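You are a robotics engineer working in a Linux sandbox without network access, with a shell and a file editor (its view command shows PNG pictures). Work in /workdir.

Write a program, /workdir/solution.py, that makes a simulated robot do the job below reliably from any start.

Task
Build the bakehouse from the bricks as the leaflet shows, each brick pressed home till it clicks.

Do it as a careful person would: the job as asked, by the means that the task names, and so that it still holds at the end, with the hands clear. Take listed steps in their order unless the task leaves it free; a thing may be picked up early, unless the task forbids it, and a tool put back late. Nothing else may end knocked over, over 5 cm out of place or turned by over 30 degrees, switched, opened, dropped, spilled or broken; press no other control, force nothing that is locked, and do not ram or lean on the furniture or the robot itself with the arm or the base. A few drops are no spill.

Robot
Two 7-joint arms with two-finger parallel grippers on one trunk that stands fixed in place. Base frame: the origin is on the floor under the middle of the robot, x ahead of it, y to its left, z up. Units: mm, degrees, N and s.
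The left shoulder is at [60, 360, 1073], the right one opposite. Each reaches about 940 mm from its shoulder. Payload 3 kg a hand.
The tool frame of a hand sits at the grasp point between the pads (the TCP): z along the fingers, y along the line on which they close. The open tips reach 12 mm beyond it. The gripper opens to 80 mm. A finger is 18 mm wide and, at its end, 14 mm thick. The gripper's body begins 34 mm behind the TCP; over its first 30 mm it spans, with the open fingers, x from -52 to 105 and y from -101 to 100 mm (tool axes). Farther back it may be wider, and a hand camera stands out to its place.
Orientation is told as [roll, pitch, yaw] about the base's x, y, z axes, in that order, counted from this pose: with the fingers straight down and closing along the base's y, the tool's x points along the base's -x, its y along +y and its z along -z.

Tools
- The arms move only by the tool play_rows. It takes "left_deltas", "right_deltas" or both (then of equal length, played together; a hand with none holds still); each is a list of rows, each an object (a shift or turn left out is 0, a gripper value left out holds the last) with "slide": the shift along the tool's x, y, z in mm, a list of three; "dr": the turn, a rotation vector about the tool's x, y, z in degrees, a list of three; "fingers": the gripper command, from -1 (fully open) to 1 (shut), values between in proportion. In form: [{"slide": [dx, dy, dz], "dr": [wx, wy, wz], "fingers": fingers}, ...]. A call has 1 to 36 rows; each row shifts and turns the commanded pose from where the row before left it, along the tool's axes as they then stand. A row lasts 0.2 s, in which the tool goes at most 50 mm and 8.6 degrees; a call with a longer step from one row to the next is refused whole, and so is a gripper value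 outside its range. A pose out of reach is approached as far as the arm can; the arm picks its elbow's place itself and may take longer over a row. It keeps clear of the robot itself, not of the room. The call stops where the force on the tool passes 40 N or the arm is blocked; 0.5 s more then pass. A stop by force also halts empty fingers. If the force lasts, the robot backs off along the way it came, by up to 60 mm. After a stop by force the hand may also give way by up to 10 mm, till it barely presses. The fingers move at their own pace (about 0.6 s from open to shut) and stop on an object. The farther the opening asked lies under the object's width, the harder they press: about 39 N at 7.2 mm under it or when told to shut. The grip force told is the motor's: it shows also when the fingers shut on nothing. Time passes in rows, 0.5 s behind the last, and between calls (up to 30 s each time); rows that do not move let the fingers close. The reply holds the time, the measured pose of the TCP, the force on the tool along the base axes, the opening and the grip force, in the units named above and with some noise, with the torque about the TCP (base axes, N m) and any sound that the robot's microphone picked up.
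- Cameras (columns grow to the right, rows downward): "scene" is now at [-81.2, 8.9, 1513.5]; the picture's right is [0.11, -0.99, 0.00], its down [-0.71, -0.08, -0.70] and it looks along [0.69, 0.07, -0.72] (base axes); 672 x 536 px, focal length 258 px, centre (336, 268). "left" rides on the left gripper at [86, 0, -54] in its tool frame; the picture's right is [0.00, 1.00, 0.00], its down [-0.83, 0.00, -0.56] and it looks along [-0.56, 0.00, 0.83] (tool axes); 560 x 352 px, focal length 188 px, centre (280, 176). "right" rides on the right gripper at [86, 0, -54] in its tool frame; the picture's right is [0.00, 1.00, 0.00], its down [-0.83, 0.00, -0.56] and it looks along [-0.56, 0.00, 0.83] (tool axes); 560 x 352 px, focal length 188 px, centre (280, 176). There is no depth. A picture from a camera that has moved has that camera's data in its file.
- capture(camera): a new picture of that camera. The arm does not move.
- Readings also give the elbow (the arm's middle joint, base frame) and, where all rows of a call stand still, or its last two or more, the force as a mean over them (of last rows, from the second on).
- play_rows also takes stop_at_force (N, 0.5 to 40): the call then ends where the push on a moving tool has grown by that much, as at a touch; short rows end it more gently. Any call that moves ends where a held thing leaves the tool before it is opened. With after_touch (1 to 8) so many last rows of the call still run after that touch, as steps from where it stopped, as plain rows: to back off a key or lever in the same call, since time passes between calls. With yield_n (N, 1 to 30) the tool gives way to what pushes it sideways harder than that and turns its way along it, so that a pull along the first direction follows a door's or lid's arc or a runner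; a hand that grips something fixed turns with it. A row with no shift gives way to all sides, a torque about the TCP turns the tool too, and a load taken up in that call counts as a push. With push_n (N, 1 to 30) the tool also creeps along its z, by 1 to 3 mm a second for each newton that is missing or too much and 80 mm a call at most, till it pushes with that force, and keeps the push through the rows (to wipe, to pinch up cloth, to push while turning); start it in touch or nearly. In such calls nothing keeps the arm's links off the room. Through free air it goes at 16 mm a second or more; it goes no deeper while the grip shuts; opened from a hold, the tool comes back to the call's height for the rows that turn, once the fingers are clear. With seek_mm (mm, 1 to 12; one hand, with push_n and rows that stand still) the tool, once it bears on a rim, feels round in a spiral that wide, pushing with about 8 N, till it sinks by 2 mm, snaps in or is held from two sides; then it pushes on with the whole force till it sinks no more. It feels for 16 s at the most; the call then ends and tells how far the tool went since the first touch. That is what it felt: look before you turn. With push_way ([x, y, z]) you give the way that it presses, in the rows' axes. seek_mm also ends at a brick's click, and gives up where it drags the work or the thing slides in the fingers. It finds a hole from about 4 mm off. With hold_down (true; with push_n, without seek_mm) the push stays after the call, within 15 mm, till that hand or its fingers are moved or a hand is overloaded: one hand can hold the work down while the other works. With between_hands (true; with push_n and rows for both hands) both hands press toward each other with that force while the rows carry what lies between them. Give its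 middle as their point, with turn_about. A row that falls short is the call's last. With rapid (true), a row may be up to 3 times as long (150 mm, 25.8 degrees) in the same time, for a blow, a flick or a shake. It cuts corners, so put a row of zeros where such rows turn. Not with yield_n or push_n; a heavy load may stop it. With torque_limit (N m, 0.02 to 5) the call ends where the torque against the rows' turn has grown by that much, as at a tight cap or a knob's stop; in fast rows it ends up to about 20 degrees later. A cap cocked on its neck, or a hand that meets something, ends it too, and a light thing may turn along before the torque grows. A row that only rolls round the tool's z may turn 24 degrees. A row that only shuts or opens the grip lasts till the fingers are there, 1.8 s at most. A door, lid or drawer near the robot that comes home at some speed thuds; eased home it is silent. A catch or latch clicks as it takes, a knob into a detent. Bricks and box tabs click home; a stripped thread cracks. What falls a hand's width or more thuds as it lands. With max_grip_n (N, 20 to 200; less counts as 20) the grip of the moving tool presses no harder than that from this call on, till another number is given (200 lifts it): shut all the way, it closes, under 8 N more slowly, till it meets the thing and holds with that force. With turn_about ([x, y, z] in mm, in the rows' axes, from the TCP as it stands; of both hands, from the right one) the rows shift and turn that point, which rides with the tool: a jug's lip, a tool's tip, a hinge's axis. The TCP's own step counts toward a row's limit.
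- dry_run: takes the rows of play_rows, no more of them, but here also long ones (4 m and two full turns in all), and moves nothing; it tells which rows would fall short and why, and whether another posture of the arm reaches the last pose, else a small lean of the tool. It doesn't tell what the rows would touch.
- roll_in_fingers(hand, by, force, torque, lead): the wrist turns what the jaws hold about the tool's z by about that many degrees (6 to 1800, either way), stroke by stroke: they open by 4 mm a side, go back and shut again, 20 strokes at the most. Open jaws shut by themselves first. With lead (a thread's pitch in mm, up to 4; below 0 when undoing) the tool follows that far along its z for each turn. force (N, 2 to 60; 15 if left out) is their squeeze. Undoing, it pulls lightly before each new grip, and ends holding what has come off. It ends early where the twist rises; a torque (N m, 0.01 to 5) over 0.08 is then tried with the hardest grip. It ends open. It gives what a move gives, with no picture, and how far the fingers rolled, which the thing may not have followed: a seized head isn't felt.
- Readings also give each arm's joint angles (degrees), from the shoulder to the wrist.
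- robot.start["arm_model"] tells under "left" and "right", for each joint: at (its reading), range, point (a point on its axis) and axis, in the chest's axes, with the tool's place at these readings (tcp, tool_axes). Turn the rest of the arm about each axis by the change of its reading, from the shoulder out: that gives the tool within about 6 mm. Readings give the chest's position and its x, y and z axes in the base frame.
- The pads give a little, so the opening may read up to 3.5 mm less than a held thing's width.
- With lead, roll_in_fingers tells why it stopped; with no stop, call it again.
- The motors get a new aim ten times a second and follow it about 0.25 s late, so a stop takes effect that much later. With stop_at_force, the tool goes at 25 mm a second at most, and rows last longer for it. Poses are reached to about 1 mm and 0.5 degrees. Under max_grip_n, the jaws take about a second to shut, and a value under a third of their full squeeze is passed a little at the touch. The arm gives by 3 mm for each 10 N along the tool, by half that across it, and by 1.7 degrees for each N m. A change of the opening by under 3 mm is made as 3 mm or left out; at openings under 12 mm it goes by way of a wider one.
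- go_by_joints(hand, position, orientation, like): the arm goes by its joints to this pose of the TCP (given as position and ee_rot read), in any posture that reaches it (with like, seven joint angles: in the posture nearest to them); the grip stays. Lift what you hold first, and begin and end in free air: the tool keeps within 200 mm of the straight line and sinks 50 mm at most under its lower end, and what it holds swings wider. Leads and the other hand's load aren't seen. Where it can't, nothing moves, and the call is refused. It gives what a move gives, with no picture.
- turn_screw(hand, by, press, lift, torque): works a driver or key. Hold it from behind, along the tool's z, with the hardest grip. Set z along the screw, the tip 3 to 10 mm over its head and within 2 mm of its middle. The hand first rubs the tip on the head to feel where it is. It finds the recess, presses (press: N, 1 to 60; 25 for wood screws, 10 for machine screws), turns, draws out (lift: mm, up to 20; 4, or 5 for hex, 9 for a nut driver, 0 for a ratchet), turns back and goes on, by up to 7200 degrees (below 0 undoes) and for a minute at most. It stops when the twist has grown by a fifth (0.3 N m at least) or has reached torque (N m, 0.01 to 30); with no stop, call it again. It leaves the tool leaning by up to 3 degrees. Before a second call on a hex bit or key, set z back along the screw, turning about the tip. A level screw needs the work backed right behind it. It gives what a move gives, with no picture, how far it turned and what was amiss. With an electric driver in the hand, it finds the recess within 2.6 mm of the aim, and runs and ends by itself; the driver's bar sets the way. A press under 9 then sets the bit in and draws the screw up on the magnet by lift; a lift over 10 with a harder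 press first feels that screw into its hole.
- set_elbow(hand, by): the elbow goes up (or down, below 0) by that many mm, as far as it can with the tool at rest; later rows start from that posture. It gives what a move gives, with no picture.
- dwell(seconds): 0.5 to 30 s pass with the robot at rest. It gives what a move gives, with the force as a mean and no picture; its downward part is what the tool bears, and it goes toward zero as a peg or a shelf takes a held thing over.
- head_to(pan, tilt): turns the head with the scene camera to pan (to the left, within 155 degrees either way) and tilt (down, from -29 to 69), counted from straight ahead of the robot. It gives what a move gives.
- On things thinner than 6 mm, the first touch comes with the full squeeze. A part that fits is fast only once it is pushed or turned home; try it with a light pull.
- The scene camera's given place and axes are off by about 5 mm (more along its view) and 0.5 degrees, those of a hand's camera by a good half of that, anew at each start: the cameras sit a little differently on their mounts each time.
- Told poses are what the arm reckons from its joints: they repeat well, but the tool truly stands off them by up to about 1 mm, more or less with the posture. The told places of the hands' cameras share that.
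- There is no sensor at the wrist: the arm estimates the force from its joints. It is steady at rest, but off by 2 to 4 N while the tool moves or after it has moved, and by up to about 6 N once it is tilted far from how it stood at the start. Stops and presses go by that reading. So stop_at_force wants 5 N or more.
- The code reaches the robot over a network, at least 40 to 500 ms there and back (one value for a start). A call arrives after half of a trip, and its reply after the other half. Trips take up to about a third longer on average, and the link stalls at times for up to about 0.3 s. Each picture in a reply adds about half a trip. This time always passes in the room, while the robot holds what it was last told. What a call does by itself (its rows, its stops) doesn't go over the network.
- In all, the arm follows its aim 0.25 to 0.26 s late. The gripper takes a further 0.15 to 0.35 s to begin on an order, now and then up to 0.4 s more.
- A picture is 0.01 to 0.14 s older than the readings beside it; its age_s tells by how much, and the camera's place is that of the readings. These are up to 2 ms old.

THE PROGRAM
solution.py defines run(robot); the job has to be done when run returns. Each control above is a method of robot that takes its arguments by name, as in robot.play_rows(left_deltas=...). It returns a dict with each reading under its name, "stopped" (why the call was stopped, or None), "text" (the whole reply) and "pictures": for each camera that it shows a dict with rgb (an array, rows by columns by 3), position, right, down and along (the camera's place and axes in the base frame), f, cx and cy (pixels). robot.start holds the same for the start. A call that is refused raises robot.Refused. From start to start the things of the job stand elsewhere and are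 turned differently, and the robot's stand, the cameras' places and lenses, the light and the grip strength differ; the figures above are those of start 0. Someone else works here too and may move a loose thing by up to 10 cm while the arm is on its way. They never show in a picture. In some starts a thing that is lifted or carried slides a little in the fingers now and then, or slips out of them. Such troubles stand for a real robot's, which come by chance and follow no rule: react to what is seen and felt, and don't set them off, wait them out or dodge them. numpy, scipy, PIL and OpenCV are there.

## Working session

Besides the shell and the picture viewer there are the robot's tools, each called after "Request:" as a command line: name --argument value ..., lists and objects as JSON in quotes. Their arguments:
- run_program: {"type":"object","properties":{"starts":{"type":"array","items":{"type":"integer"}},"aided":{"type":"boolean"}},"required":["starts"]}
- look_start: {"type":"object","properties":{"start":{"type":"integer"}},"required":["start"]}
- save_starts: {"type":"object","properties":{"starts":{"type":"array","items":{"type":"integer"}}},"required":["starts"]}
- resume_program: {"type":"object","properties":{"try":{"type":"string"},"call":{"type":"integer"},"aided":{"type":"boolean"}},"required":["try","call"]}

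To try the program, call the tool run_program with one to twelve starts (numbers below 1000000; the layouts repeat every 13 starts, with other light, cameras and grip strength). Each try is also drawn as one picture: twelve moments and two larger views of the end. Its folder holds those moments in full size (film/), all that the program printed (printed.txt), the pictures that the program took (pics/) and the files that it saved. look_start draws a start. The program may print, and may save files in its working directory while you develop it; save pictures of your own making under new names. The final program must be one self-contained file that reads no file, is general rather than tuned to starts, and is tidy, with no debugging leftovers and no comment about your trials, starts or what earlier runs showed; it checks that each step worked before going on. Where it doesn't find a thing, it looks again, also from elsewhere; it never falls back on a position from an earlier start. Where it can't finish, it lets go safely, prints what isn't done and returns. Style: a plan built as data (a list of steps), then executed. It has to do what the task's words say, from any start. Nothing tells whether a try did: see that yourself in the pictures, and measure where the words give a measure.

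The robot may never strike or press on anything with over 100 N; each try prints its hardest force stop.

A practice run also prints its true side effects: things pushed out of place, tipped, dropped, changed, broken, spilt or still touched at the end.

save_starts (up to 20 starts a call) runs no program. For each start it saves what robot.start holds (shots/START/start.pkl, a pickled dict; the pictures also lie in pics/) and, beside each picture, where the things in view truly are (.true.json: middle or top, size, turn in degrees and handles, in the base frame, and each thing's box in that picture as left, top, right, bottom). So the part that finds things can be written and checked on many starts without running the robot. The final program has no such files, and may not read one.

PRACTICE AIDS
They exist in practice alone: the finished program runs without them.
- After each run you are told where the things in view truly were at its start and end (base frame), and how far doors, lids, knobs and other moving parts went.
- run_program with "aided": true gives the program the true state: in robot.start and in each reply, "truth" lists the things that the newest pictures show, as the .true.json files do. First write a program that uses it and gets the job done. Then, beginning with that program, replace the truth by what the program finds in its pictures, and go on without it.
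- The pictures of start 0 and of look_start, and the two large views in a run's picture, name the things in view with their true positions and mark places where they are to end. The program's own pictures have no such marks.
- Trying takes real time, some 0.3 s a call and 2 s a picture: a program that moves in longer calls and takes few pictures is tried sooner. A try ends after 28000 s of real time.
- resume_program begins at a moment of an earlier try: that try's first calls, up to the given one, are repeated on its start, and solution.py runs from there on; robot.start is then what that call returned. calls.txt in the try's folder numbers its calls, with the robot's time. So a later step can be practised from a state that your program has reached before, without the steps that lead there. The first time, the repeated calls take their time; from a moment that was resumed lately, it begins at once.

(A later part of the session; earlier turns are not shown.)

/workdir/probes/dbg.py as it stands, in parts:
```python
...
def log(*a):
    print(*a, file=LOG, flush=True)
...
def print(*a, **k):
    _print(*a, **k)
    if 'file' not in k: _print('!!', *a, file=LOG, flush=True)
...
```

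```bash
cd /workdir && python - <<'P'
import re,glob,numpy as np
for f in sorted(glob.glob('/workdir/runs/03[014]_start*/log.txt')+glob.glob('/workdir/runs/02[6-9]_start*/log.txt')):
    kind=None;out=[];z0=None
    for l in open(f):
        m=re.match(r'PERFORM (\w+) \w+ (.*?) \[.*tilt \d+ (.*)',l)
        if m: kind=m[2] if m[3].strip()=='step' else None
        if kind!='white round brick': continue
        m=re.match(r'  seat: part off \[(.*?)\]',l)
        if m: off=np.array(m[1].split(),float)
        m=re.match(r'\s+bear c\d+ \w (\d+)\s+at \[(.*?)\] off \[(.*?)\] F \[(.*?)\] w (\S+)(.*)',l)
        if m:
            p=np.array(m[2].split(),float);F=np.array(m[4].split(','),float)
            out.append(f"{p[2]-868:.1f}@{F[2]:.0f}{'c' if 'click' in m[6] else ''}")
        if 'RUB' in l: out.append('RUB')
        m=re.match(r'  PUSHED gap (\S+)',l)
        if m: out.append(f'=> {m[1]} |')
    print(f.split('/')[-2],' '.join(out))
P
```

```text
026_start13 -0.5@13c -0.4@2 => 0.3 |
026_start14 3.9@21 3.4@26 3.4@26 3.5@3 => 3.6 | -0.4@13 -0.7@26c -0.5@1 => -0.4 | -85.9@12 -86.0@25 -86.0@27 -85.8@1 => -0.3 | 16.5@12c 16.8@1 => -0.1 |
026_start18 3.3@18 2.3@24 2.2@26 1.5@0 => 2.5 | 16.5@15c 16.6@2 => 0.6 |
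026_start19 1.4@15c 1.5@1 => 1.9 | 15.2@10 15.0@23 14.9@25 15.4@-0 => -0.7 |
026_start21 5.2@23 -0.3@26 -1.0@28c -0.8@3 => -2.1 | 15.3@15 15.1@27 15.1@27 15.6@3 => -0.05 |
026_start22 -1.0@10c -0.9@-2 => 0.1 |
026_start23 3.1@19 3.1@25 3.1@25 3.1@0 => 4.3 | 2.9@20 2.8@28 2.8@28 2.9@2 => 4.1 | 2.8@19 2.8@25 2.7@25 2.9@-0 => 4.1 | 2.8@20 2.8@26 2.8@26 3.0@1 => 4.2 | 2.9@20 2.9@27 2.9@27 3.0@0 => 4.2 | 3.1@21 3.0@26 3.0@26 3.0@0 => 4.2 | 2.9@18 2.9@26 2.9@26 3.1@-0 => 4.3 | 2.9@20 2.9@28 2.9@28 3.0@0 => 4.2 | 2.8@20 2.7@27 2.7@27 2.9@1 => 4.1 | 3.2@19 3.2@24 3.2@24 3.0@-0 => 4.2 | 2.8@18 2.7@24 2.7@24 2.8@-1 => 4.0 | 2.8@20 2.7@28 2.7@28 2.9@1 => 4.1 | 2.9@21 2.8@28 2.8@28 3.0@2 => 4.2 | 2.9@20 2.9@27 2.9@27 3.0@1 => 4.2 | 2.8@20 2.8@25 2.8@25 3.0@-1 => 4.2 | 2.8@19 2.8@26 2.8@26 2.9@0 => 4.1 | 2.9@19 2.9@25 2.9@25 3.1@0 => 4.3 | 2.9@17 2.8@25 2.8@25 3.0@-2 => 4.2 | 3.1@18 2.9@25 2.9@25 2.9@1 => 2.9 | 8.3@-0 8.3@-1 => -8.05 | 8.7@-0 8.7@-0 => -7.65 | 3.5@19 3.1@26 3.1@26 3.2@-0 => 3.6 | 2.8@20 2.7@27 2.7@27 2.6@2 => 3.0 | 16.9@16c 17.1@4 => 0.75 |
026_start24 -0.2@13c 0.3@-0 => 0.9 |
026_start25 4.1@23 -0.8@21c -0.7@4 => -0.3 |
026_start28 5.8@21 5.6@25 5.5@24 5.1@2 => 4.7 | 5.8@21 5.2@23 5.2@24 5.3@0 => 4.9 | 5.1@21 4.8@25 4.8@25 5.1@1 => 4.7 | 4.9@20 4.6@26 4.6@26 4.8@2 => 4.4 | 4.5@20 4.1@25 4.1@25 3.5@4 => 3.1 | 16.1@13c 16.5@1 => 0.15 |
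026_start30 2.4@18 -0.1@18 -0.5@25 -0.3@-0 => 0.8 | 16.3@13c 16.5@1 => 0.25 |
026_start33 -1.5@10c -1.4@0 => -0.2 |
029_start23 
031_start100 3.4@21 3.3@25 2.5@28 RUB -0.6@1 0.1@1 -1.1@13 -1.4@26c -1.3@3 => -0.6 |
031_start101 -0.6@11c -0.1@-2 => 0.2 |
031_start102 -1.2@12c -1.1@0 => -0.1 |
031_start103 3.9@20 3.8@25 3.7@28 RUB 3.8@6 1.9@3 -0.3@12c -0.2@3 => 0.0 |
031_start104 -0.4@12c -0.3@1 => 0.0 |
031_start105 -0.2@14c -0.1@2 => -0.2 |
031_start106 -1.0@14c -1.0@1 => -0.1 |
031_start107 -1.1@9c -1.0@-1 => 0.1 |
034_start200 
034_start201 -0.2@12c -0.1@1 => 0.3 |
034_start202 -0.2@14c -0.1@2 => -0.1 |
034_start203 5.9@20 4.8@23 3.5@25 0.4@-1 => -1.4 | 16.3@13c 16.5@1 => -0.2 |
034_start204 4.1@18 4.0@22 3.8@27 RUB 3.7@4 3.7@2 3.7@12 3.5@22 -0.2@20 0.0@-3 => 0.0 | 9.0@0 9.4@-2 => -7.05 | 8.8@-1 8.8@-1 => -7.65 |
034_start205 -0.6@13c -0.6@1 => -0.3 |
034_start206 -0.7@12c -0.6@1 => 0.2 |
034_start207 -0.2@13c -0.1@1 => 0.2 |
034_start208 4.0@21 3.9@26 3.7@28 RUB 3.9@5 2.0@4 -0.4@15c -0.3@4 => -0.0 |
034_start209 0.1@14c 0.1@4 => 0.0 |
034_start210 
034_start211 -0.1@13c 0.0@2 => 0.0 | 16.4@13c 16.6@1 => 0.05 |
```

```bash
cd /workdir; wc -l src/*.py; cat src/a_model.py src/c_arm.py
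```

```text
   202 src/a_model.py
   541 src/b_vision.py
   261 src/c_arm.py
   165 src/d_map.py
   378 src/e_planner.py
   554 src/f_builder.py
  2101 total
"""Builds the brick bakehouse of the leaflet with two arms and their hand cameras.

Units are mm and degrees. A pose is a 4 x 4 matrix. A part's frame sits in the middle of its
underside, x along its length (down the slope, if it has one) and z up.
"""
from collections import Counter, namedtuple
from functools import lru_cache
from itertools import product

import cv2
import numpy as np
from scipy.optimize import least_squares, linear_sum_assignment
from scipy.spatial import ConvexHull
from scipy.spatial.transform import Rotation

# ------------------------------------------------------------------------------------------
# Geometry


def pose(xyz=(0, 0, 0), turn=(0, 0, 0)):
    matrix = np.eye(4)
    matrix[:3, :3] = Rotation.from_rotvec(turn, degrees=True).as_matrix()
    matrix[:3, 3] = xyz
    return matrix


def flat(x, y, z, yaw=0.0):
    return pose((x, y, z), (0, 0, yaw))


def six(matrix):
    """A pose as its shift and its rotation vector."""
    return np.r_[matrix[:3, 3], Rotation.from_matrix(matrix[:3, :3]).as_rotvec(degrees=True)]


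def shifted(matrix, by):
    return pose(by) @ matrix


def at_height(matrix, z):
    return shifted(matrix, (0, 0, z - matrix[2, 3]))


def carry(matrix, points):
    return np.asarray(points, float) @ matrix[:3, :3].T + matrix[:3, 3]


def yaw_of(matrix):
    return np.degrees(np.arctan2(matrix[1, 0], matrix[0, 0]))


def level(matrix, z):
    """A pose laid flat at a height."""
    return flat(*matrix[:2, 3], z, yaw_of(matrix))


def wrap(angle, period=360.0):
    return (angle + period / 2) % period - period / 2


def corners(xs, ys, zs):
    return np.array([(x, y, z) for x in xs for y in ys for z in zs], float)


def hull(points):
    return cv2.convexHull(np.asarray(points, np.float32)[:, :2].copy())[:, 0]


inv = np.linalg.inv
norm = np.linalg.norm

# ------------------------------------------------------------------------------------------
# The parts

PITCH, BRICK, PLATE, PLAY, LIP = 16.0, 19.2, 6.4, 0.2, 6.7
STUD_HEIGHT, STUD_RADIUS, HOLE_RADIUS, HOLE_DEPTH = 4.2, 4.68, 2.85, 3.8
WALL, TUBE_RADIUS = 3.0, 6.6
TOP, SIDES, SLANT, STUD_WALLS, STUD_TOP, HOLE_WALL, HOLE_FLOOR, HOLLOW, SHADES = 0, 1, 5, 6, 10, 11, 12, 13, 14
CIRCLE = np.array([(np.cos(a), np.sin(a), 0) for a in np.linspace(0, 2 * np.pi, 17)])


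class Solid:
    """Faces in drawing order, each with the number of the shade it takes."""

    def __init__(self):
        self.faces = []
        self.holes = np.zeros((0, 3))

    def add(self, polygons, shade):
        polygons = np.array(polygons, float)
        normal = np.cross(polygons[0], np.roll(polygons[0], -1, 0)).sum(0)
        self.faces.append((polygons, normal, shade))

    def add_prism(self, profile, y0, y1):
        """A profile in x and z, anticlockwise, drawn out along y."""
        edges = list(zip(profile, profile[1:] + profile[:1]))
        for (x0, z0), (x1, z1) in sorted(edges, key=lambda e: -e[1][0] + e[0][0]):
            shade = (SIDES + 2 + (z1 > z0) if x0 == x1 else TOP if z0 == z1 and x1 < x0 else SLANT)
            self.add([[(x0, y0, z0), (x0, y1, z0), (x1, y1, z1), (x1, y0, z1)]], shade)
        self.add([[(x, y0, z) for x, z in profile]], SIDES)
        self.add([[(x, y1, z) for x, z in profile[::-1]]], SIDES + 1)
        return self

    def add_cylinders(self, feet, radius, height, wall_shade, top_shade):
        rim, up = feet[:, None] + CIRCLE * radius, np.array([0, 0, height])
        for i in range(16):
            self.add(np.stack([rim[:, i], rim[:, i + 1], rim[:, i + 1] + up, rim[:, i] + up], 1),
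                     wall_shade + i // 4)
        self.add(rim[:, :-1] + up, top_shade)


class Kind(Solid):
    """One kind of part: its looks and its measures."""

    def __init__(self, name, colour, long, wide, height, form="block"):
        super().__init__()
        self.name, self.colour, self.height, self.form = name, colour, height, form
        self.half = a, b = long * PITCH / 2 - PLAY, wide * PITCH / 2 - PLAY
        self.shape = (long, wide, height, form)
        self.period = {"slope": 360, "round": 30}.get(form, 90 if long == wide else 180)
        columns = 1 if form == "slope" else long
        studs = np.array([((i - (long - 1) / 2) * PITCH, (j - (wide - 1) / 2) * PITCH, height)
                          for i in range(columns) for j in range(wide)])
        if form == "round":
            self.add_cylinders(np.zeros((1, 3)), a, height, SIDES, TOP)
        else:
            profile = [(-a, 0), (a, 0), (a, height), (-a, height)]
            if form == "slope":
                profile[2:3] = [(a, LIP), (PITCH - PLAY - a, height)]
            if form == "arch":
                profile[1:1] = [(-32 * np.cos(t), 12.8 * np.sin(t)) for t in np.linspace(0, np.pi, 11)]
            self.add_prism(profile, -b, b)
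        self.add_underside(long)
        self.add_cylinders(studs, STUD_RADIUS, STUD_HEIGHT, STUD_WALLS, STUD_TOP)
        self.holes = studs + (0, 0, STUD_HEIGHT)
        self.add(self.holes[:, None] + CIRCLE[:-1] * HOLE_RADIUS, HOLE_WALL)
        points = np.concatenate([polygons.reshape(-1, 3) for polygons, _, _ in self.faces])
        self.shell = points[ConvexHull(points).vertices]
        top = height + STUD_HEIGHT
        self.box = corners((-a, a), (-b, b), (0, top))
        low, ridge = (LIP + 1, 13 - a) if form == "slope" else (top, 0)
        self.column = np.array([(x, y, z) for y in (-b, b)
                                for x, z in ((-a, -200), (a, -200), (a, low), (ridge, top), (-a, top))])
        self.slant = np.array([top - low, 0, a - ridge]) / np.hypot(top - low, a - ridge)

    def add_underside(self, long):
        a, b = self.half
        if self.form == "round":
            self.add([CIRCLE[:0:-1] * a], SLANT)
            self.add([CIRCLE[:0:-1] * STUD_RADIUS], HOLLOW)
        elif self.form != "arch":
            tubes = np.array([((i + 1 - long / 2) * PITCH, 0, 0) for i in range(long - 1)])[:, None]
            self.add([[(x * (a - WALL), y * (b - WALL), 0) for x, y in ((-1, -1), (-1, 1), (1, 1), (1, -1))]], HOLLOW)
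            self.add(tubes + CIRCLE[:0:-1] * TUBE_RADIUS, SLANT)
            self.add(tubes + CIRCLE[:0:-1] * STUD_RADIUS, HOLLOW)

    @property
    def middle(self):
        return self.box.mean(0)

    def stances(self, at):
        """The poses in which the part looks just as it does in the given one."""
        return [at @ flat(0, 0, 0, yaw) for yaw in range(0, 360, self.period)]


BASE = Kind("green base plate", "green", 10, 6, PLATE)
ORANGE = Kind("orange plate", "orange", 2, 2, PLATE)
GREY = Kind("grey brick", "neutral", 2, 2, BRICK)
ARCH = Kind("white arch", "neutral", 6, 2, BRICK, "arch")
WHITE = Kind("white brick", "neutral", 2, 2, BRICK)
BEAM = Kind("long brown plate", "brown", 8, 2, PLATE)
RED = Kind("red brick", "red", 2, 2, BRICK)
ROOF = Kind("red slope", "red", 3, 2, BRICK, "slope")
BLACK = Kind("black brick", "neutral", 2, 2, BRICK)
BROWN = Kind("brown brick", "brown", 2, 2, BRICK)
ROUND = Kind("white round brick", "neutral", 1, 1, BRICK, "round")
YELLOW = Kind("yellow slope", "yellow", 2, 2, BRICK, "slope")
KINDS = [BASE, ORANGE, GREY, ARCH, WHITE, BEAM, RED, ROOF, BLACK, BROWN, ROUND, YELLOW]
UNKNOWN = Kind("unknown thing", None, 3, 3, 30)
PAD = Solid().add_prism([(-9, -5), (9, -5), (9, 12.5), (-9, 12.5)], -4.7, 4.7)

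# ------------------------------------------------------------------------------------------
# The plan: the leaflet's steps on the base plate, each part with its pose in the plate's frame

Step = namedtuple("Step", "number kind at")
PLAN = [
    Step(2, ORANGE, flat(-16, 16, 6.4)),
    Step(3, GREY, flat(-48, 16, 6.4)),
    Step(3, GREY, flat(16, 16, 6.4)),
    Step(4, ARCH, flat(-16, 16, 25.6)),
    Step(5, WHITE, flat(-48, 16, 44.8)),
    Step(5, WHITE, flat(16, 16, 44.8)),
    Step(6, BEAM, flat(-16, 16, 64.0)),
    Step(7, RED, flat(-16, 16, 70.4)),
    Step(7, ROOF, flat(-56, 16, 70.4, 180)),
    Step(7, ROOF, flat(24, 16, 70.4)),
    Step(8, BLACK, flat(-16, 16, 89.6)),
    Step(9, BROWN, flat(64, -32, 6.4)),
    Step(10, ROUND, flat(-8, 24, 108.8)),
    Step(10, YELLOW, flat(64, -32, 25.6)),
]

# ------------------------------------------------------------------------------------------
# The arms

DOWN = pose(turn=(0, 180, 0))
OPEN, SHUT, TIP = 80.0, 0.0, 12.5
ROW_SHIFT, ROW_TURN, ROWS_PER_CALL = 40.0, 8.0, 36
PUSHES = (15, 27, 31)
HOME, ENGAGED, LED_IN = 1.5, 2.2, 3.4  # a part less high than this over its seat is home, fast, or over its studs


class Trouble(Exception):
    """A move or a check failed; the step may be tried again."""


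def hand_pose(xyz, yaw, tilt=0.0):
    """At yaw 0 the camera is on the robot's side of the fingers; a tilt raises the camera."""
    return flat(*xyz, yaw) @ pose(turn=(0, tilt, 0)) @ DOWN


def heading(tool):
    return np.degrees(np.arctan2(-tool[1, 0] - tool[0, 1], tool[1, 1] - tool[0, 0]))


def yaw_and_lean(tool):
    """Splits a hand's orientation into a turn about the vertical and a lean in the turned axes."""
    return heading(tool), six(flat(0, 0, 0, -heading(tool)) @ tool @ DOWN)[3:]


class Arm:
    """One arm with its gripper and its camera. aim is the pose that it was last told, load what it holds."""

    WRIST_REACH, ROLL_MIDDLE, ROLL_RANGE = 714.0, -45.0, 152.0

    def __init__(self, robot, side):
        self.robot, self.side = robot, side
        self.sign = 1 if side == "left" else -1
        self.shoulder = np.add(robot.start["chest position"], (60, 360 * self.sign, 0))
        self.home = hand_pose(self.shoulder + (580, 120 * self.sign, -100), -33 * self.sign)
        self.mount, self.load = np.eye(4), None
        self.reply, self.heard = robot.start, Counter()
        self.aim = self.tool

    def call(self, control, **arguments):
        """Uses a control of the robot, keeps its readings and counts the sounds."""
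        try:
            self.reply = {**self.reply, **getattr(self.robot, control)(**arguments)}
        except self.robot.Refused as refusal:
            self.aim = self.tool
            raise Trouble(f"the {self.side} arm refused a move ({refusal})") from None
        for line in self.reply["text"].splitlines():
            if "heard" in line:
                self.heard.update({sound: line.count(sound) for sound in ("click", "pop")})

    @property
    def tool(self):
        turn = Rotation.from_euler("xyz", self.reply[self.side + "_ee_rot"], degrees=True)
        return pose(self.reply[self.side + "_position"], turn.as_rotvec(degrees=True)) @ DOWN

    @property
    def width(self):
        return self.reply[self.side + "_width"]

    def spans(self, kind):
        """Whether the fingers stand as far apart as when they grip a part by its sides."""
        return abs(self.width - (2 * kind.half[1] - 0.8)) < 2

    @property
    def give(self):
        """How far the hand gives way for each newton from below: in the tool, and about shoulder and elbow."""
        tool, up = self.tool, np.array([0, 0, 1.0])
        give = 0.15 * (up + tool[2, 2] * tool[:3, 2])
        for pivot, stiffness in ((self.shoulder, 2.6e6), (self.reply[self.side + "_elbow"], 2.1e6)):
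            lever = tool[:3, 3] - pivot
            give += np.cross(np.cross(lever, up), lever) / stiffness
        return give

    @property
    def twisted(self):
        """Whether the arm has drifted out of its natural posture, in which no shoulder joint nears its end."""
        joints = self.reply[self.side + "_joint angles"]
        return joints[1] < 3 or abs(joints[0] + self.sign * self.azimuth(self.aim[:3, 3])) > 70

    def azimuth(self, points):
        return np.degrees(np.arctan2(points[..., 1] - self.shoulder[1], points[..., 0] - self.shoulder[0]))

    def roll(self, tool, shifts=0):
        """How far the last joint stands from the middle of its range."""
        return wrap(self.sign * (heading(tool) - self.azimuth(tool[:3, 3] + shifts)) - self.ROLL_MIDDLE)

    def spare_reach(self, tool, shifts=0):
        flange = tool[:3, 3] + shifts - 207 * tool[:3, 2] - self.shoulder
        along = flange @ tool[:3, 2]
        return self.WRIST_REACH - np.hypot(np.sqrt((flange ** 2).sum(-1) - along ** 2) - 88, along)

    def reaches(self, tool, shifts=0, spare=0):
        """Whether the arm can take a pose, or that pose under each of several shifts."""
        return (self.spare_reach(tool, shifts) >= spare) & (abs(self.roll(tool, shifts)) <= self.ROLL_RANGE - spare / 2)

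    def drawn_in(self, tool):
        """The pose, shifted toward the shoulder if it lies beyond reach."""
        inward = np.r_[(self.shoulder - tool[:3, 3])[:2], 0]
        while self.spare_reach(tool) < 0:
            tool = shifted(tool, 2 * inward / norm(inward))
        return tool

    def way(self, start, goal, step=ROW_SHIFT):
        """Poses from start to goal, one a row, turning the way that the last joint allows."""
        (yaw, lean), (_, last_lean) = yaw_and_lean(start), yaw_and_lean(goal)
        swing = self.azimuth(goal[:3, 3]) - self.azimuth(start[:3, 3])
        turn = self.sign * (self.roll(goal) - self.roll(start)) + swing
        shift = goal[:3, 3] - start[:3, 3]
        count = int(max(norm(shift) / step, np.hypot(turn, norm(last_lean - lean)) / ROW_TURN)) + 1
        return [flat(*(start[:3, 3] + s * shift), yaw + s * turn) @ pose(turn=lean + s * (last_lean - lean)) @ DOWN
                for s in np.arange(1, count + 1) / count]

    def route(self, start, goal, step=ROW_SHIFT):
        """The way from start to goal, bent toward the shoulder where it would lead beyond reach."""
        poses = [start]
        for tool in self.way(start, goal, step):
            poses += self.way(poses[-1], self.drawn_in(tool), step + 5)
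        return poses[1:]

    def play(self, poses, width=None, pressing=False, **options):
        """Runs through poses, one a row; tells whether the hand ended where it was aimed."""
        rows = []
        for goal in poses[:ROWS_PER_CALL]:
            step = six(inv(self.aim) @ goal).round(3)
            rows.append({"slide": step[:3].tolist(), "dr": step[3:].tolist()})
            self.aim = goal
        if width is not None:
            rows[0]["fingers"] = float(np.clip(1 - width / 40, -1, 1))
        self.call("play_rows", **{self.side + "_deltas": rows}, **options)
        off = six(inv(self.aim) @ self.tool)
        done = not self.reply["stopped"] and (pressing or norm(off[:3]) < 2.5 and norm(off[3:]) < 1.5)
        if not done:
            self.aim = self.tool
        if self.load and self.width < 5:
            lost, self.load = self.load.kind, None
            raise Trouble(f"the {lost.name} has left the fingers")
        return done

    def move(self, *goals, width=None):
        """Goes through free air by way of the goals; falling a little short is made up for once."""
        poses = self.route(self.aim, goals[0])
        for goal in goals[1:]:
            poses += poses[-1:] + self.route(poses[-1], goal)
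        for first in range(0, len(poses), ROWS_PER_CALL):
            batch = poses[first:first + ROWS_PER_CALL]
            if self.play(batch, width):
                continue
            if not self.reply["stopped"] and norm(self.aim[:3, 3] - batch[-1][:3, 3]) < 40:
                self.play(self.way(self.aim, batch[-1]))
            if self.reply["stopped"] or norm(six(inv(batch[-1]) @ self.tool)) > 6:
                raise Trouble(f"the {self.side} hand didn't get where it was sent")

    def swing_home(self):
        """Goes home in the natural posture, from high over the table."""
        self.call("go_by_joints", hand=self.side, position=self.home[:3, 3].tolist(),
                  orientation=[0, 0, heading(self.home)], like=[-12, 15, 0, 110, 0, 55, -45])
        self.aim = self.tool

    def feel(self, goal):
        """Goes down to a goal, the last bit slowly; tells whether the hand touched something on the way."""
        self.aim = self.tool
        near = shifted(goal, (0, 0, np.clip(self.aim[2, 3] - goal[2, 3], 0, 6)))
        poses = self.way(self.aim, near, 5) + self.way(near, goal, 2)
        for first in range(0, len(poses), ROWS_PER_CALL):
            if not self.play(poses[first:first + ROWS_PER_CALL], stop_at_force=7):
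                break
        if not self.reply["stopped"] and norm(six(inv(goal) @ self.tool)) > 6:
            raise Trouble(f"the {self.side} hand didn't get all the way down")
        return bool(self.reply["stopped"])

    def settle(self, goal, swing):
        """Gets to a nearby goal precisely. The joints stick on small steps, so every try swings out first."""
        aim = goal @ inv(self.tool) @ self.aim
        for _ in range(5):
            out = shifted(aim, swing) @ flat(0, 0, 0, 2)
            if not self.play([out, out, aim, aim]) and self.reply["stopped"]:
                raise Trouble(f"the {self.side} hand met something")
            miss = six(inv(self.tool) @ goal)
            if norm(miss[:3]) < 0.3 and norm(miss[3:]) < 0.35:
                return
            aim = aim @ pose(0.8 * miss[:3], 0.8 * miss[3:])

    def bear(self, rest, force):
        """Presses straight down with a force, or eases off at 0. rest is the aim at which the hand just touches.
        Tells whether the arm still follows its aim, and hasn't given way by itself."""
        touch, goal = (shifted(rest, -push * self.give) for push in (0, force))
        poses = self.way(self.aim, touch, 2.5) if self.aim[2, 3] > touch[2, 3] else []
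        poses += self.way(poses[-1] if poses else self.aim, goal, 2.5)
        if not self.play(poses + [goal] * 2, pressing=True):
            return False
        expected = (self.tool[2, 3] - goal[2, 3]) / self.give[2]
        if expected > 10 and self.reply[self.side + "_wrist_force"][2] < 0.4 * expected:
            self.aim = self.tool
            return False
        return True

    def wipe(self, poses):
        """Runs through poses while pressing lightly downward."""
        self.play(poses, push_n=7, push_way=(-self.aim[2, :3]).tolist())
        self.aim = self.tool

    def rub(self, rest, inner, outer):
        """Circles outward while bearing down lightly, so that the studs find their way in."""
        middle = shifted(rest, -4.5 * self.give)
        spiral = [shifted(middle, radius * np.array([np.cos(angle), np.sin(angle), 0]))
                  for radius, angle in zip(np.linspace(inner, outer, 33), np.linspace(0, 6 * np.pi, 33))]
        self.bear(rest, 4.5)
        return self.play(spiral + [middle] * 2, pressing=True)

    def push_home(self, height, rubs=()):
        """Presses until it clicks with the hand at a height, or as hard as is safe, and eases off again.
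        While the hand stays high, it rubs round and presses anew. Returns how far over that height it stayed."""
        clicks, seat = self.heard["click"], shifted(self.aim, (0, 0, height - self.tool[2, 3]))

        def gap():
            return self.tool[2, 3] - height

        def rest():
            return shifted(seat, (0, 0, gap()))

        def press(touch):
            for force in PUSHES:
                if not self.bear(touch, force):
                    return False
                if gap() < (ENGAGED if self.heard["click"] > clicks else -LED_IN):
                    break
                touch = rest()
            return True

        bearing = press(shifted(seat, (0, 0, 1)))
        for radii in rubs:
            if bearing and gap() > ENGAGED:
                bearing = self.rub(rest(), *radii) and press(rest())
        if bearing:
            self.bear(rest(), 0)
        return gap()

    def rise(self, height):
        self.move(shifted(self.aim, (0, 0, height)))

    def set_fingers(self, width, squeeze=200):
        self.play([self.aim], width, max_grip_n=squeeze)

    def look(self):
        self.call("capture", camera=self.side)
        return View(self.reply["pictures"][self.side], self.mount, self.width)

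    def overhead(self, place, height):
        """The pose from which the camera looks straight down on a place, or as nearly as the arm reaches."""
        yaw, distance = self.azimuth(np.asarray(place)), max(norm(place - self.shoulder[:2]) - 40, 610)
        return self.drawn_in(hand_pose(carry(flat(*self.shoulder[:2], height, yaw), (distance, 0, 0)), yaw + 180, 35))

    def stations(self, place):
        """Poses from which the camera sees what stands on a place from all round."""
        turns = ((-135, 30), (-140, 0), (-90, 30), (-45, 0), (0, 30), (45, 0), (140, 0))
        poses = [hand_pose(place + (0, 0, 12), self.azimuth(place) + self.sign * (roll + self.ROLL_MIDDLE), tilt)
                 @ pose((10, 0, -65 - tilt)) for roll, tilt in turns]
        return [tool for tool in poses if self.spare_reach(tool) < 290]
```

```bash
cd /workdir; sed -n 1,420p src/f_builder.py
```

```text
# ------------------------------------------------------------------------------------------
# Doing it

Load = namedtuple("Load", "item kind gripped at")  # the part's pose in the tool frame, at the grip and now
Stray = namedtuple("Stray", "kind others")  # a part that is off the map, and the items that are surely not that part
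IN_HAND, ROUND_IN_HAND, AS_GRIPPED = (3, 0.5, 2, 0.2, 4, 0.4), (3, 0.5, 2, 0, 0, 0), (3, 0.5, 0, 0, 0, 0)
SLID = 2.2  # a held part that seems this much lower than it was gripped has slid in the fingers
FIT_BIAS = 0.35  # rounded edges make a held part seem this much farther from the camera than it is
ON_SITE = (10, 10, 2, 0.5, 0.5, 5)
HOVER, READY = 32.0, 6.5  # heights of a part over its seat: clear of its neighbours, and just over the studs
LIGHT_PARTS = (BASE, ORANGE, WHITE, ARCH, GREY, RED)  # glare spoils their looks least
TRIES = 8
RUBS = ((0.7, 2.2), (2.0, 3.8))  # first and last radius of each spiral


class Builder:
    """Looks, grips, carries and presses."""

    def __init__(self, robot):
        self.robot = robot
        self.arms = [Arm(robot, side) for side in ("left", "right")]
        self.table = TableMap(0.0)
        self.planner = Planner(self.arms, self.table)
        self.surveys = 0
        self.stray = None

    # Moving about

    def nearest_arm(self, place):
        return min(self.arms, key=lambda arm: norm(arm.shoulder - place))

    def travel(self, arm, goal, width=None):
        """Goes up, across and down to a goal, or to as low above it as is safe. The other arm makes room."""
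        for other in self.arms:
            if other is not arm or arm.twisted:
                self.park(other)
        self.cruise(arm, goal, width)

    def park(self, arm):
        if norm(six(inv(arm.home) @ arm.aim)) > 10:
            self.cruise(arm, arm.home)
        if arm.twisted:
            arm.swing_home()

    def cruise(self, arm, goal, width=None):
        obstacles = self.planner.obstacles()
        pieces = np.r_[hand_pieces(arm.width), hand_pieces(arm.width if width is None else width)]
        if arm.load:
            pieces = np.r_[pieces, [carry(arm.load.at, arm.load.kind.box)]]

        def safe_height(tool, z):
            z = max(z, self.table.height + 30 + tool[2, 3] - carry(tool, pieces)[..., 2].min())
            while z < self.table.height + 240 and obstacles.gap(at_height(tool, z), pieces) < 8:
                z += 4
            return z

        top = max(arm.aim[2, 3], goal[2, 3])
        for tool in arm.route(arm.aim, goal, 12):
            top = safe_height(tool, top)
        arm.move(at_height(arm.aim, top), at_height(goal, top), at_height(goal, safe_height(goal, goal[2, 3])),
                 width=width)

    # Looking

    def house_cover(self, view, margin):
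        base = self.planner.base
        things = [(BASE, base.pose)] + self.planner.house(base.pose, self.planner.built) if base else []
        return view.parts_cover(things, margin)

    def load_cover(self, view, arm):
        return view.cover([carry(view.tool @ arm.load.at, arm.load.kind.box)] if arm.load else [], 4)

    def base_has_moved(self, view, hidden):
        inner = view.cover([carry(self.planner.base.pose, corners((-68, 68), (-36, 36), (PLATE,)))]) & ~hidden
        return (inner & (view.family == TABLE)).sum() > 0.08 * inner.sum() + 40

    def note(self, view, arm):
        """Enters a picture in the map; returns the items in it with their sightings."""
        covered = self.load_cover(view, arm)
        if self.planner.base and self.base_has_moved(view, view.blind | covered):
            self.find_base(arm)
        seen = self.table.note(view, covered | self.house_cover(view, 5))
        self.planner.identify()
        return seen

    def look_down(self, arm, place, height=175):
        self.travel(arm, arm.overhead(place, self.table.height + height), None if arm.load else SHUT)
        return arm.look()

    def survey(self, arm):
        """Looks over the arm's half of the table, from other places each time."""
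        x, spread = ((730, 0), (680, 50), (790, -50))[self.surveys // 2 % 3]
        self.surveys += 1
        views = []
        for y in (450, 270, 90):
            views.append(self.look_down(arm, (x, arm.sign * (y + spread))))
            self.note(views[-1], arm)
        return views

    def get_bearings(self):
        """Finds the table and what is on it, and where each camera really sits."""
        views = [(View(self.robot.start["pictures"][arm.side], arm.mount, OPEN), arm) for arm in self.arms]
        for arm in self.arms:
            arm.swing_home()
        self.planner.base, self.table.items = None, []
        self.table.height = self.find_table(views)
        for view, arm in views:
            self.note(view, arm)
        heights = []
        for arm in self.arms:
            views += [(view, arm) for view in self.survey(arm)]
            heights.append(self.calibrate(arm))
        self.table.height, self.table.items = np.mean(heights), []
        for view, arm in views:
            view.use_mount(arm.mount)
            self.note(view, arm)
        self.planner.base = self.find(BASE)
        self.table.items.remove(self.planner.base)
        self.set_base(self.planner.base.pose)
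        self.find_base(self.nearest_arm(self.planner.base.pose[:3, 3]))

    def find_table(self, views):
        heights = [height for view, _ in views if (height := gauge_table(view))]
        for (x, y), arm in product(((700, 160), (720, 330), (660, 250)), self.arms):
            if not heights:
                arm.move(arm.overhead((x, arm.sign * y), arm.aim[2, 3]), width=SHUT)
                views.append((arm.look(), arm))
                arm.move(arm.home)
                heights = [height for view, _ in views[-1:] if (height := gauge_table(view))]
        if not heights:
            raise Trouble("the base plate is nowhere to be seen")
        return np.mean(heights)

    def calibrate(self, arm):
        """Looks at one part from all round to find how the camera sits on the hand; returns the table's height."""
        def stations(item):
            obstacles = self.planner.obstacles()
            return [tool for tool in arm.stations(item.pose[:3, 3])
                    if arm.reaches(tool, spare=5) and obstacles.gap(tool, hand_pieces(SHUT)) > 15]

        def merit(item):
            return len(stations(item)) + {BASE: 1, ORANGE: 0.6, WHITE: 0.5, RED: -1}.get(item.kind, 0)

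        tried = []
        for _ in range(5):
            item = max((item for item in self.table.items if item.kind in LIGHT_PARTS and item not in tried),
                       key=merit, default=None)
            if item is None:
                break
            tried.append(item)
            sights, guess = [], item.pose
            for tool in stations(item):
                self.travel(arm, tool, SHUT)
                view = arm.look()
                fit = measure(view, [(item.kind, np.eye(4))], guess, view.blind, (10, 10, 10, 0.5, 0.5, 10), 25, 15)
                if fit and fit.misfit < 0.7:
                    sights.append((view, fit))
                    guess = level(fit.pose, guess[2, 3])
            if len(sights) >= 5:
                _, at, discord = solve_mount(sights, guess, 30)
                if discord < 1.5 and abs((height := self.touch(arm, item.kind, at)) - at[2, 3]) < 5:
                    arm.mount = solve_mount(sights, at_height(at, height), 0.1)[0]
                    return height
            self.survey(arm)
        raise Trouble(f"the {arm.side} camera couldn't be calibrated")

    def touch(self, arm, kind, at):
        """The table's height, from a light touch on a part's studs."""
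        top = kind.height + STUD_HEIGHT + TIP
        hand = arm.drawn_in(hand_pose(at[:3, 3] + (0, 0, top), heading(arm.aim)))
        self.travel(arm, shifted(hand, (0, 0, 20)), SHUT)
        arm.feel(shifted(hand, (0, 0, -9)))
        height = arm.tool[2, 3] - top
        arm.rise(40)
        return height

    def find(self, kind):
        """An item of a kind; where there is none, or it is in doubt, the table is searched again."""
        for least in (0.45, 0.35, 0.2, 0.1):
            self.planner.identify()
            for item in self.planner.items_of(kind):
                if item.belief(kind) > least:
                    return item
            for arm in self.arms:
                self.survey(arm)
        self.lose_track(kind, *self.planner.items_of(kind))
        raise Trouble(f"no {kind.name} is to be found")

    def lose_track(self, kind, *suspects):
        self.stray = Stray(kind, [item for item in self.planner.loose if item.wanted and item not in suspects])

    def house_group(self):
        return [(BASE, np.eye(4))] + [(step.kind, step.at) for step in self.planner.built]

    def set_base(self, at):
        base = self.planner.base
        base.pose = level(at, self.table.height)
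        self.table.mark(base.footprint)

    def find_base(self, arm):
        """Finds the base plate anew, with the house on it, wherever it may have been moved."""
        for height in (200, 240, 170):
            view = self.look_down(arm, self.planner.base.pose[:2, 3], height)
            hidden = view.blind | self.load_cover(view, arm)
            for patch in sorted(patches_of((view.family == GREENISH) & ~hidden), key=np.sum)[-1:]:
                middle = view.on_plane(pixels_of(patch), self.table.height + PLATE).mean(0)
                last = self.planner.base.pose
                guess = flat(*middle[:2], self.table.height, yaw_of(last))
                guess = match_outline(view, BASE, patch, hidden | (view.family > GREENISH), guess, 50, 90)
                stances = sorted(BASE.stances(guess), key=lambda at: abs(wrap(yaw_of(at) - yaw_of(last))))
                fits = [measure(view, self.house_group(), at, hidden, ON_SITE)
                        for at in (stances if self.planner.built else stances[:1])]
                if any(fits):
                    return self.set_base(min(filter(None, fits), key=lambda fit: fit.misfit).pose)
        raise Trouble("the base plate can't be made out")

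    def inspect(self, arm, item, hand, width):
        """Takes a close look at what the hand is about to touch. What doesn't stand out from its
        neighbours there is looked at from above; an item that shows in neither picture is forgotten."""
        self.travel(arm, backed_off(hand), width)
        view = arm.look()
        close = self.note(view, arm).get(item)
        if item is self.planner.base:
            fit = measure(view, self.house_group(), item.pose, view.blind, ON_SITE)
            self.set_base(fit.pose) if fit else self.find_base(arm)
        elif close or item in self.note(self.look_down(arm, item.pose[:2, 3]), arm):
            guess, hidden = level(item.pose, self.table.height), view.blind | self.house_cover(view, 3)
            expected = view.parts_cover([(item.kind, guess)], 5) & (view.family != TABLE) & ~hidden
            fit = examine(view, item.kind, close.patch if close else expected, guess, hidden)
            if close or norm((fit.pose - guess)[:2, 3]) < 5:
                item.pose = level(fit.pose, self.table.height)
        else:
            self.table.forget(item)

    def measure_load(self, arm, view, behind=()):
        """Measures the held part in the fingers. Its height and tilt are those of the grip, unless it has slid."""
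        _, kind, gripped, at = arm.load
        pads = [(PAD, view.tool @ pose((0, side * (kind.half[1] + 4.7), 0))) for side in (-1, 1)]

        def fitted(guess, leeway):
            fit = fit_looks(view, [(kind, np.eye(4))], view.tool @ guess, leeway, (2.2, 1.5, 1.0, 0.8, 0.7),
                            np.zeros_like(view.hand), [*behind, *pads], view.tool @ gripped)
            return six(inv(view.tool @ gripped) @ fit.pose), fit.misfit

        change, misfit = fitted(at, ROUND_IN_HAND if kind is ROUND else IN_HAND)
        if change[2] > -SLID:
            change = fitted(gripped, AS_GRIPPED)[0] if kind is ROUND else change * (1, 1, 0, 0, 0, 1)
        at = shifted(gripped @ pose(change[:3], change[3:]), (0 if kind is ROUND else FIT_BIAS, 0, 0))
        arm.load = arm.load._replace(at=at)
        if misfit > 0.95:
            raise Trouble(f"the {kind.name} doesn't sit right in the fingers")

    def measure_seat(self, arm, goal, radius):
        """Measures the house and the held part in one picture; returns the hand's pose with the part home."""
        view = arm.look()
        self.check_grip(arm)
        hidden, group = view.blind | self.load_cover(view, arm), self.house_group()
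        fit = measure(view, group, self.planner.base.pose, hidden, ON_SITE, radius)
        if not fit:
            raise Trouble("the house isn't where it was")
        self.set_base(fit.pose)
        self.measure_load(arm, view, [(kind, fit.pose @ at) for kind, at in group])
        seat = shifted(fit.pose @ goal, (arm.tool - view.tool)[:3, 3])
        return level(seat, self.table.height + goal[2, 3]) @ inv(arm.load.at)

    # Handling

    def check_grip(self, arm):
        if not arm.spans(arm.load.kind):
            raise Trouble(f"the {arm.load.kind.name} isn't held by its sides")

    def pick_up(self, arm, item, start, hand):
        kind = item.kind
        self.travel(arm, shifted(hand, (0, 0, 25)), opening(kind))
        if arm.feel(hand) and arm.tool[2, 3] > hand[2, 3] + 2.5:
            raise Trouble(f"the fingers met something beside the {kind.name}")
        arm.set_fingers(SHUT)
        if not arm.spans(kind):
            raise Trouble(f"the fingers didn't shut on the {kind.name}")
        off = six(inv(start) @ hand @ inv(arm.tool) @ start) * (1, 0, 1, 0, 1, 0)
        gripped = inv(hand) @ start @ pose(off[:3], off[3:])
        arm.load = Load(item, kind, gripped, gripped)
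        self.table.forget(item)
        arm.move(shifted(hand, (0, 0, 3)), shifted(hand, (0, 0, 35)))
        self.check_grip(arm)
        self.measure_load(arm, arm.look())

    def put_down(self, arm, goal):
        item, hand = arm.load.item, goal @ inv(arm.load.at)
        self.travel(arm, shifted(hand, (0, 0, 30)))
        self.note(arm.look(), arm)
        pieces = np.r_[hand_pieces(arm.width + 10), [carry(arm.load.at, item.kind.box)]]
        if self.planner.obstacles().gap(hand, pieces) < 1:
            raise Trouble(f"the spot for the {item.kind.name} isn't free")
        arm.feel(shifted(hand, (0, 0, -1.5)))
        item.pose = goal
        self.table.items.append(item)
        self.let_go(arm)

    def let_go(self, arm):
        """Eases the grip before it opens, as a part springs from a hard one."""
        arm.load = None
        arm.set_fingers(SHUT, squeeze=20)
        arm.set_fingers(arm.width + 2 * FINGER_ROOM + 0.5, squeeze=20)
        arm.rise(45)

    def drag(self, move):
        arm = move.arm
        self.travel(arm, shifted(move.hand, (0, 0, 20)), move.width)
        arm.feel(shifted(move.hand, (0, 0, -2)))
        arm.wipe([arm.aim] * 3)
        if not -7 < arm.tool[2, 3] - move.hand[2, 3] < 4:
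            raise Trouble(f"the fingers didn't come to rest on the {move.item.kind.name}")
        start = arm.tool
        arm.wipe(arm.way(arm.aim, shifted(arm.aim, move.shift), max(5, norm(move.shift) / 35)))
        move.item.pose = shifted(move.item.pose, (arm.tool - start)[:3, 3] * (1, 1, 0))
        arm.rise(45)
        if move.item is self.planner.base:
            self.set_base(move.item.pose)
            self.find_base(arm)

    # Building

    def line_up(self, arm, goal):
        """Brings the held part over its studs by sight, keeping off its neighbours.
        Returns the hand's pose with the part home, and the side on which there is room."""
        beside = [step.at[:3, 3] for step in self.planner.built if step.at[2, 3] + step.kind.height > goal[2, 3] + 1]
        away = (goal[:3, 3] - np.mean(beside, 0)) * (1, 1, 0) if beside else np.zeros(3)
        away = self.planner.base.pose[:3, :3] @ away / (norm(away) + 1e-9)
        self.travel(arm, shifted(self.planner.base.pose @ goal @ inv(arm.load.at), 1.5 * away + (0, 0, HOVER)))
        home = self.measure_seat(arm, goal, 15)
        for _ in range(3):
            arm.move(at_height(shifted(home, 1.5 * away), arm.aim[2, 3]))
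            if arm.feel(shifted(home, 1.5 * away + (0, 0, READY + 1))):
                raise Trouble(f"the {arm.load.kind.name} met something on its way down")
            last, home = home, self.measure_seat(arm, goal, 0)
            if norm(six(inv(last) @ home)) < 3:
                break
        return home, away

    @property
    def clicks(self):
        """How many parts are fast: each clicks once as it goes home, and pops if it comes loose."""
        return sum(arm.heard["click"] - arm.heard["pop"] for arm in self.arms)

    def set_on(self, arm, goal):
        """Presses the held part onto its studs and lets go once they take it; returns how far over its seat it is."""
        clicks = self.clicks
        for _ in range(3):
            home, away = self.line_up(arm, goal)
            swing = (4 * away if away.any() else carry(flat(0, 0, 0, heading(home)), (3, 3, 0))) + (0, 0, 6)
            arm.settle(shifted(home, 0.1 * away + (0, 0, READY)), swing)
            gap = arm.push_home(home[2, 3], RUBS)
            if self.clicks > clicks or gap < LED_IN:
                self.let_go(arm)
                return gap
            arm.rise(READY + 2 - gap)
        raise Trouble(f"the {arm.load.kind.name} doesn't go onto its studs")

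    def press(self, arm, local):
        """Presses on the house with shut fingers; returns how much too high they stayed."""
        self.inspect(arm, self.planner.base, self.planner.base.pose @ local, SHUT)
        hand = self.planner.base.pose @ local
        self.travel(arm, shifted(hand, (0, 0, 20)), SHUT)
        gap = arm.tool[2, 3] - hand[2, 3] if arm.feel(shifted(hand, (0, 0, 5.5))) else arm.push_home(hand[2, 3])
        arm.rise(40)
        return gap

    def make_fast(self, step, gap, clicks):
        """Presses on a part that has been let go, unless it has clicked and is home. Counts it as built in
        once it is home; returns how far over its seat it is."""
        for _ in range(2):
            if (self.clicks <= clicks or abs(gap) > HOME) and (pressing := self.planner.pressing(step)):
                gap = self.press(*pressing)
        if abs(gap) < HOME:
            self.planner.built.append(step)
        return gap

    def build_in(self, move):
        """Carries a part to its place and makes sure that it is home; one that only rests there is gripped anew."""
        arm, item, hand, start, goal, step = move
        grip, clicks = inv(start) @ hand, self.clicks
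        for _ in range(3):
            self.pick_up(arm, item, start, start @ grip)
            gap = self.make_fast(step, self.set_on(arm, goal), clicks)
            if abs(gap) < HOME:
                return
            if not 0 < gap < 2 * STUD_HEIGHT:
                break
            start = shifted(self.planner.base.pose @ goal, (0, 0, gap))
        raise Trouble(f"the {step.kind.name} didn't stay on its studs")

    def firm_up(self):
        """While a click is missing, presses on the parts that lie open, the newest first."""
        for step in 2 * self.planner.built[::-1]:
            if self.clicks < len(self.planner.built) and (pressing := self.planner.pressing(step)):
                self.press(*pressing)

    def perform(self, move):
        """Makes a move. If it fails half way, its part counts as a stray."""
        if move.item.wanted and move.item is not self.planner.base:
            self.lose_track(move.item.kind, move.item)
        if isinstance(move, Drag):
            self.drag(move)
        elif move.step:
            self.build_in(move)
        else:
            self.pick_up(move.arm, move.item, move.start, move.hand)
            self.put_down(move.arm, move.goal)
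        self.stray = None

    def advance(self, step):
        """Makes one move toward a step, once a close look has borne the move out."""
        looks = []
        for _ in range(6):
            move = self.planner.next_move(self.find(step.kind))
            if move is None:
                self.table.items = [item for item in self.planner.loose if item.wanted and item.kind is not step.kind]
                for arm in self.arms:
                    self.survey(arm)
```

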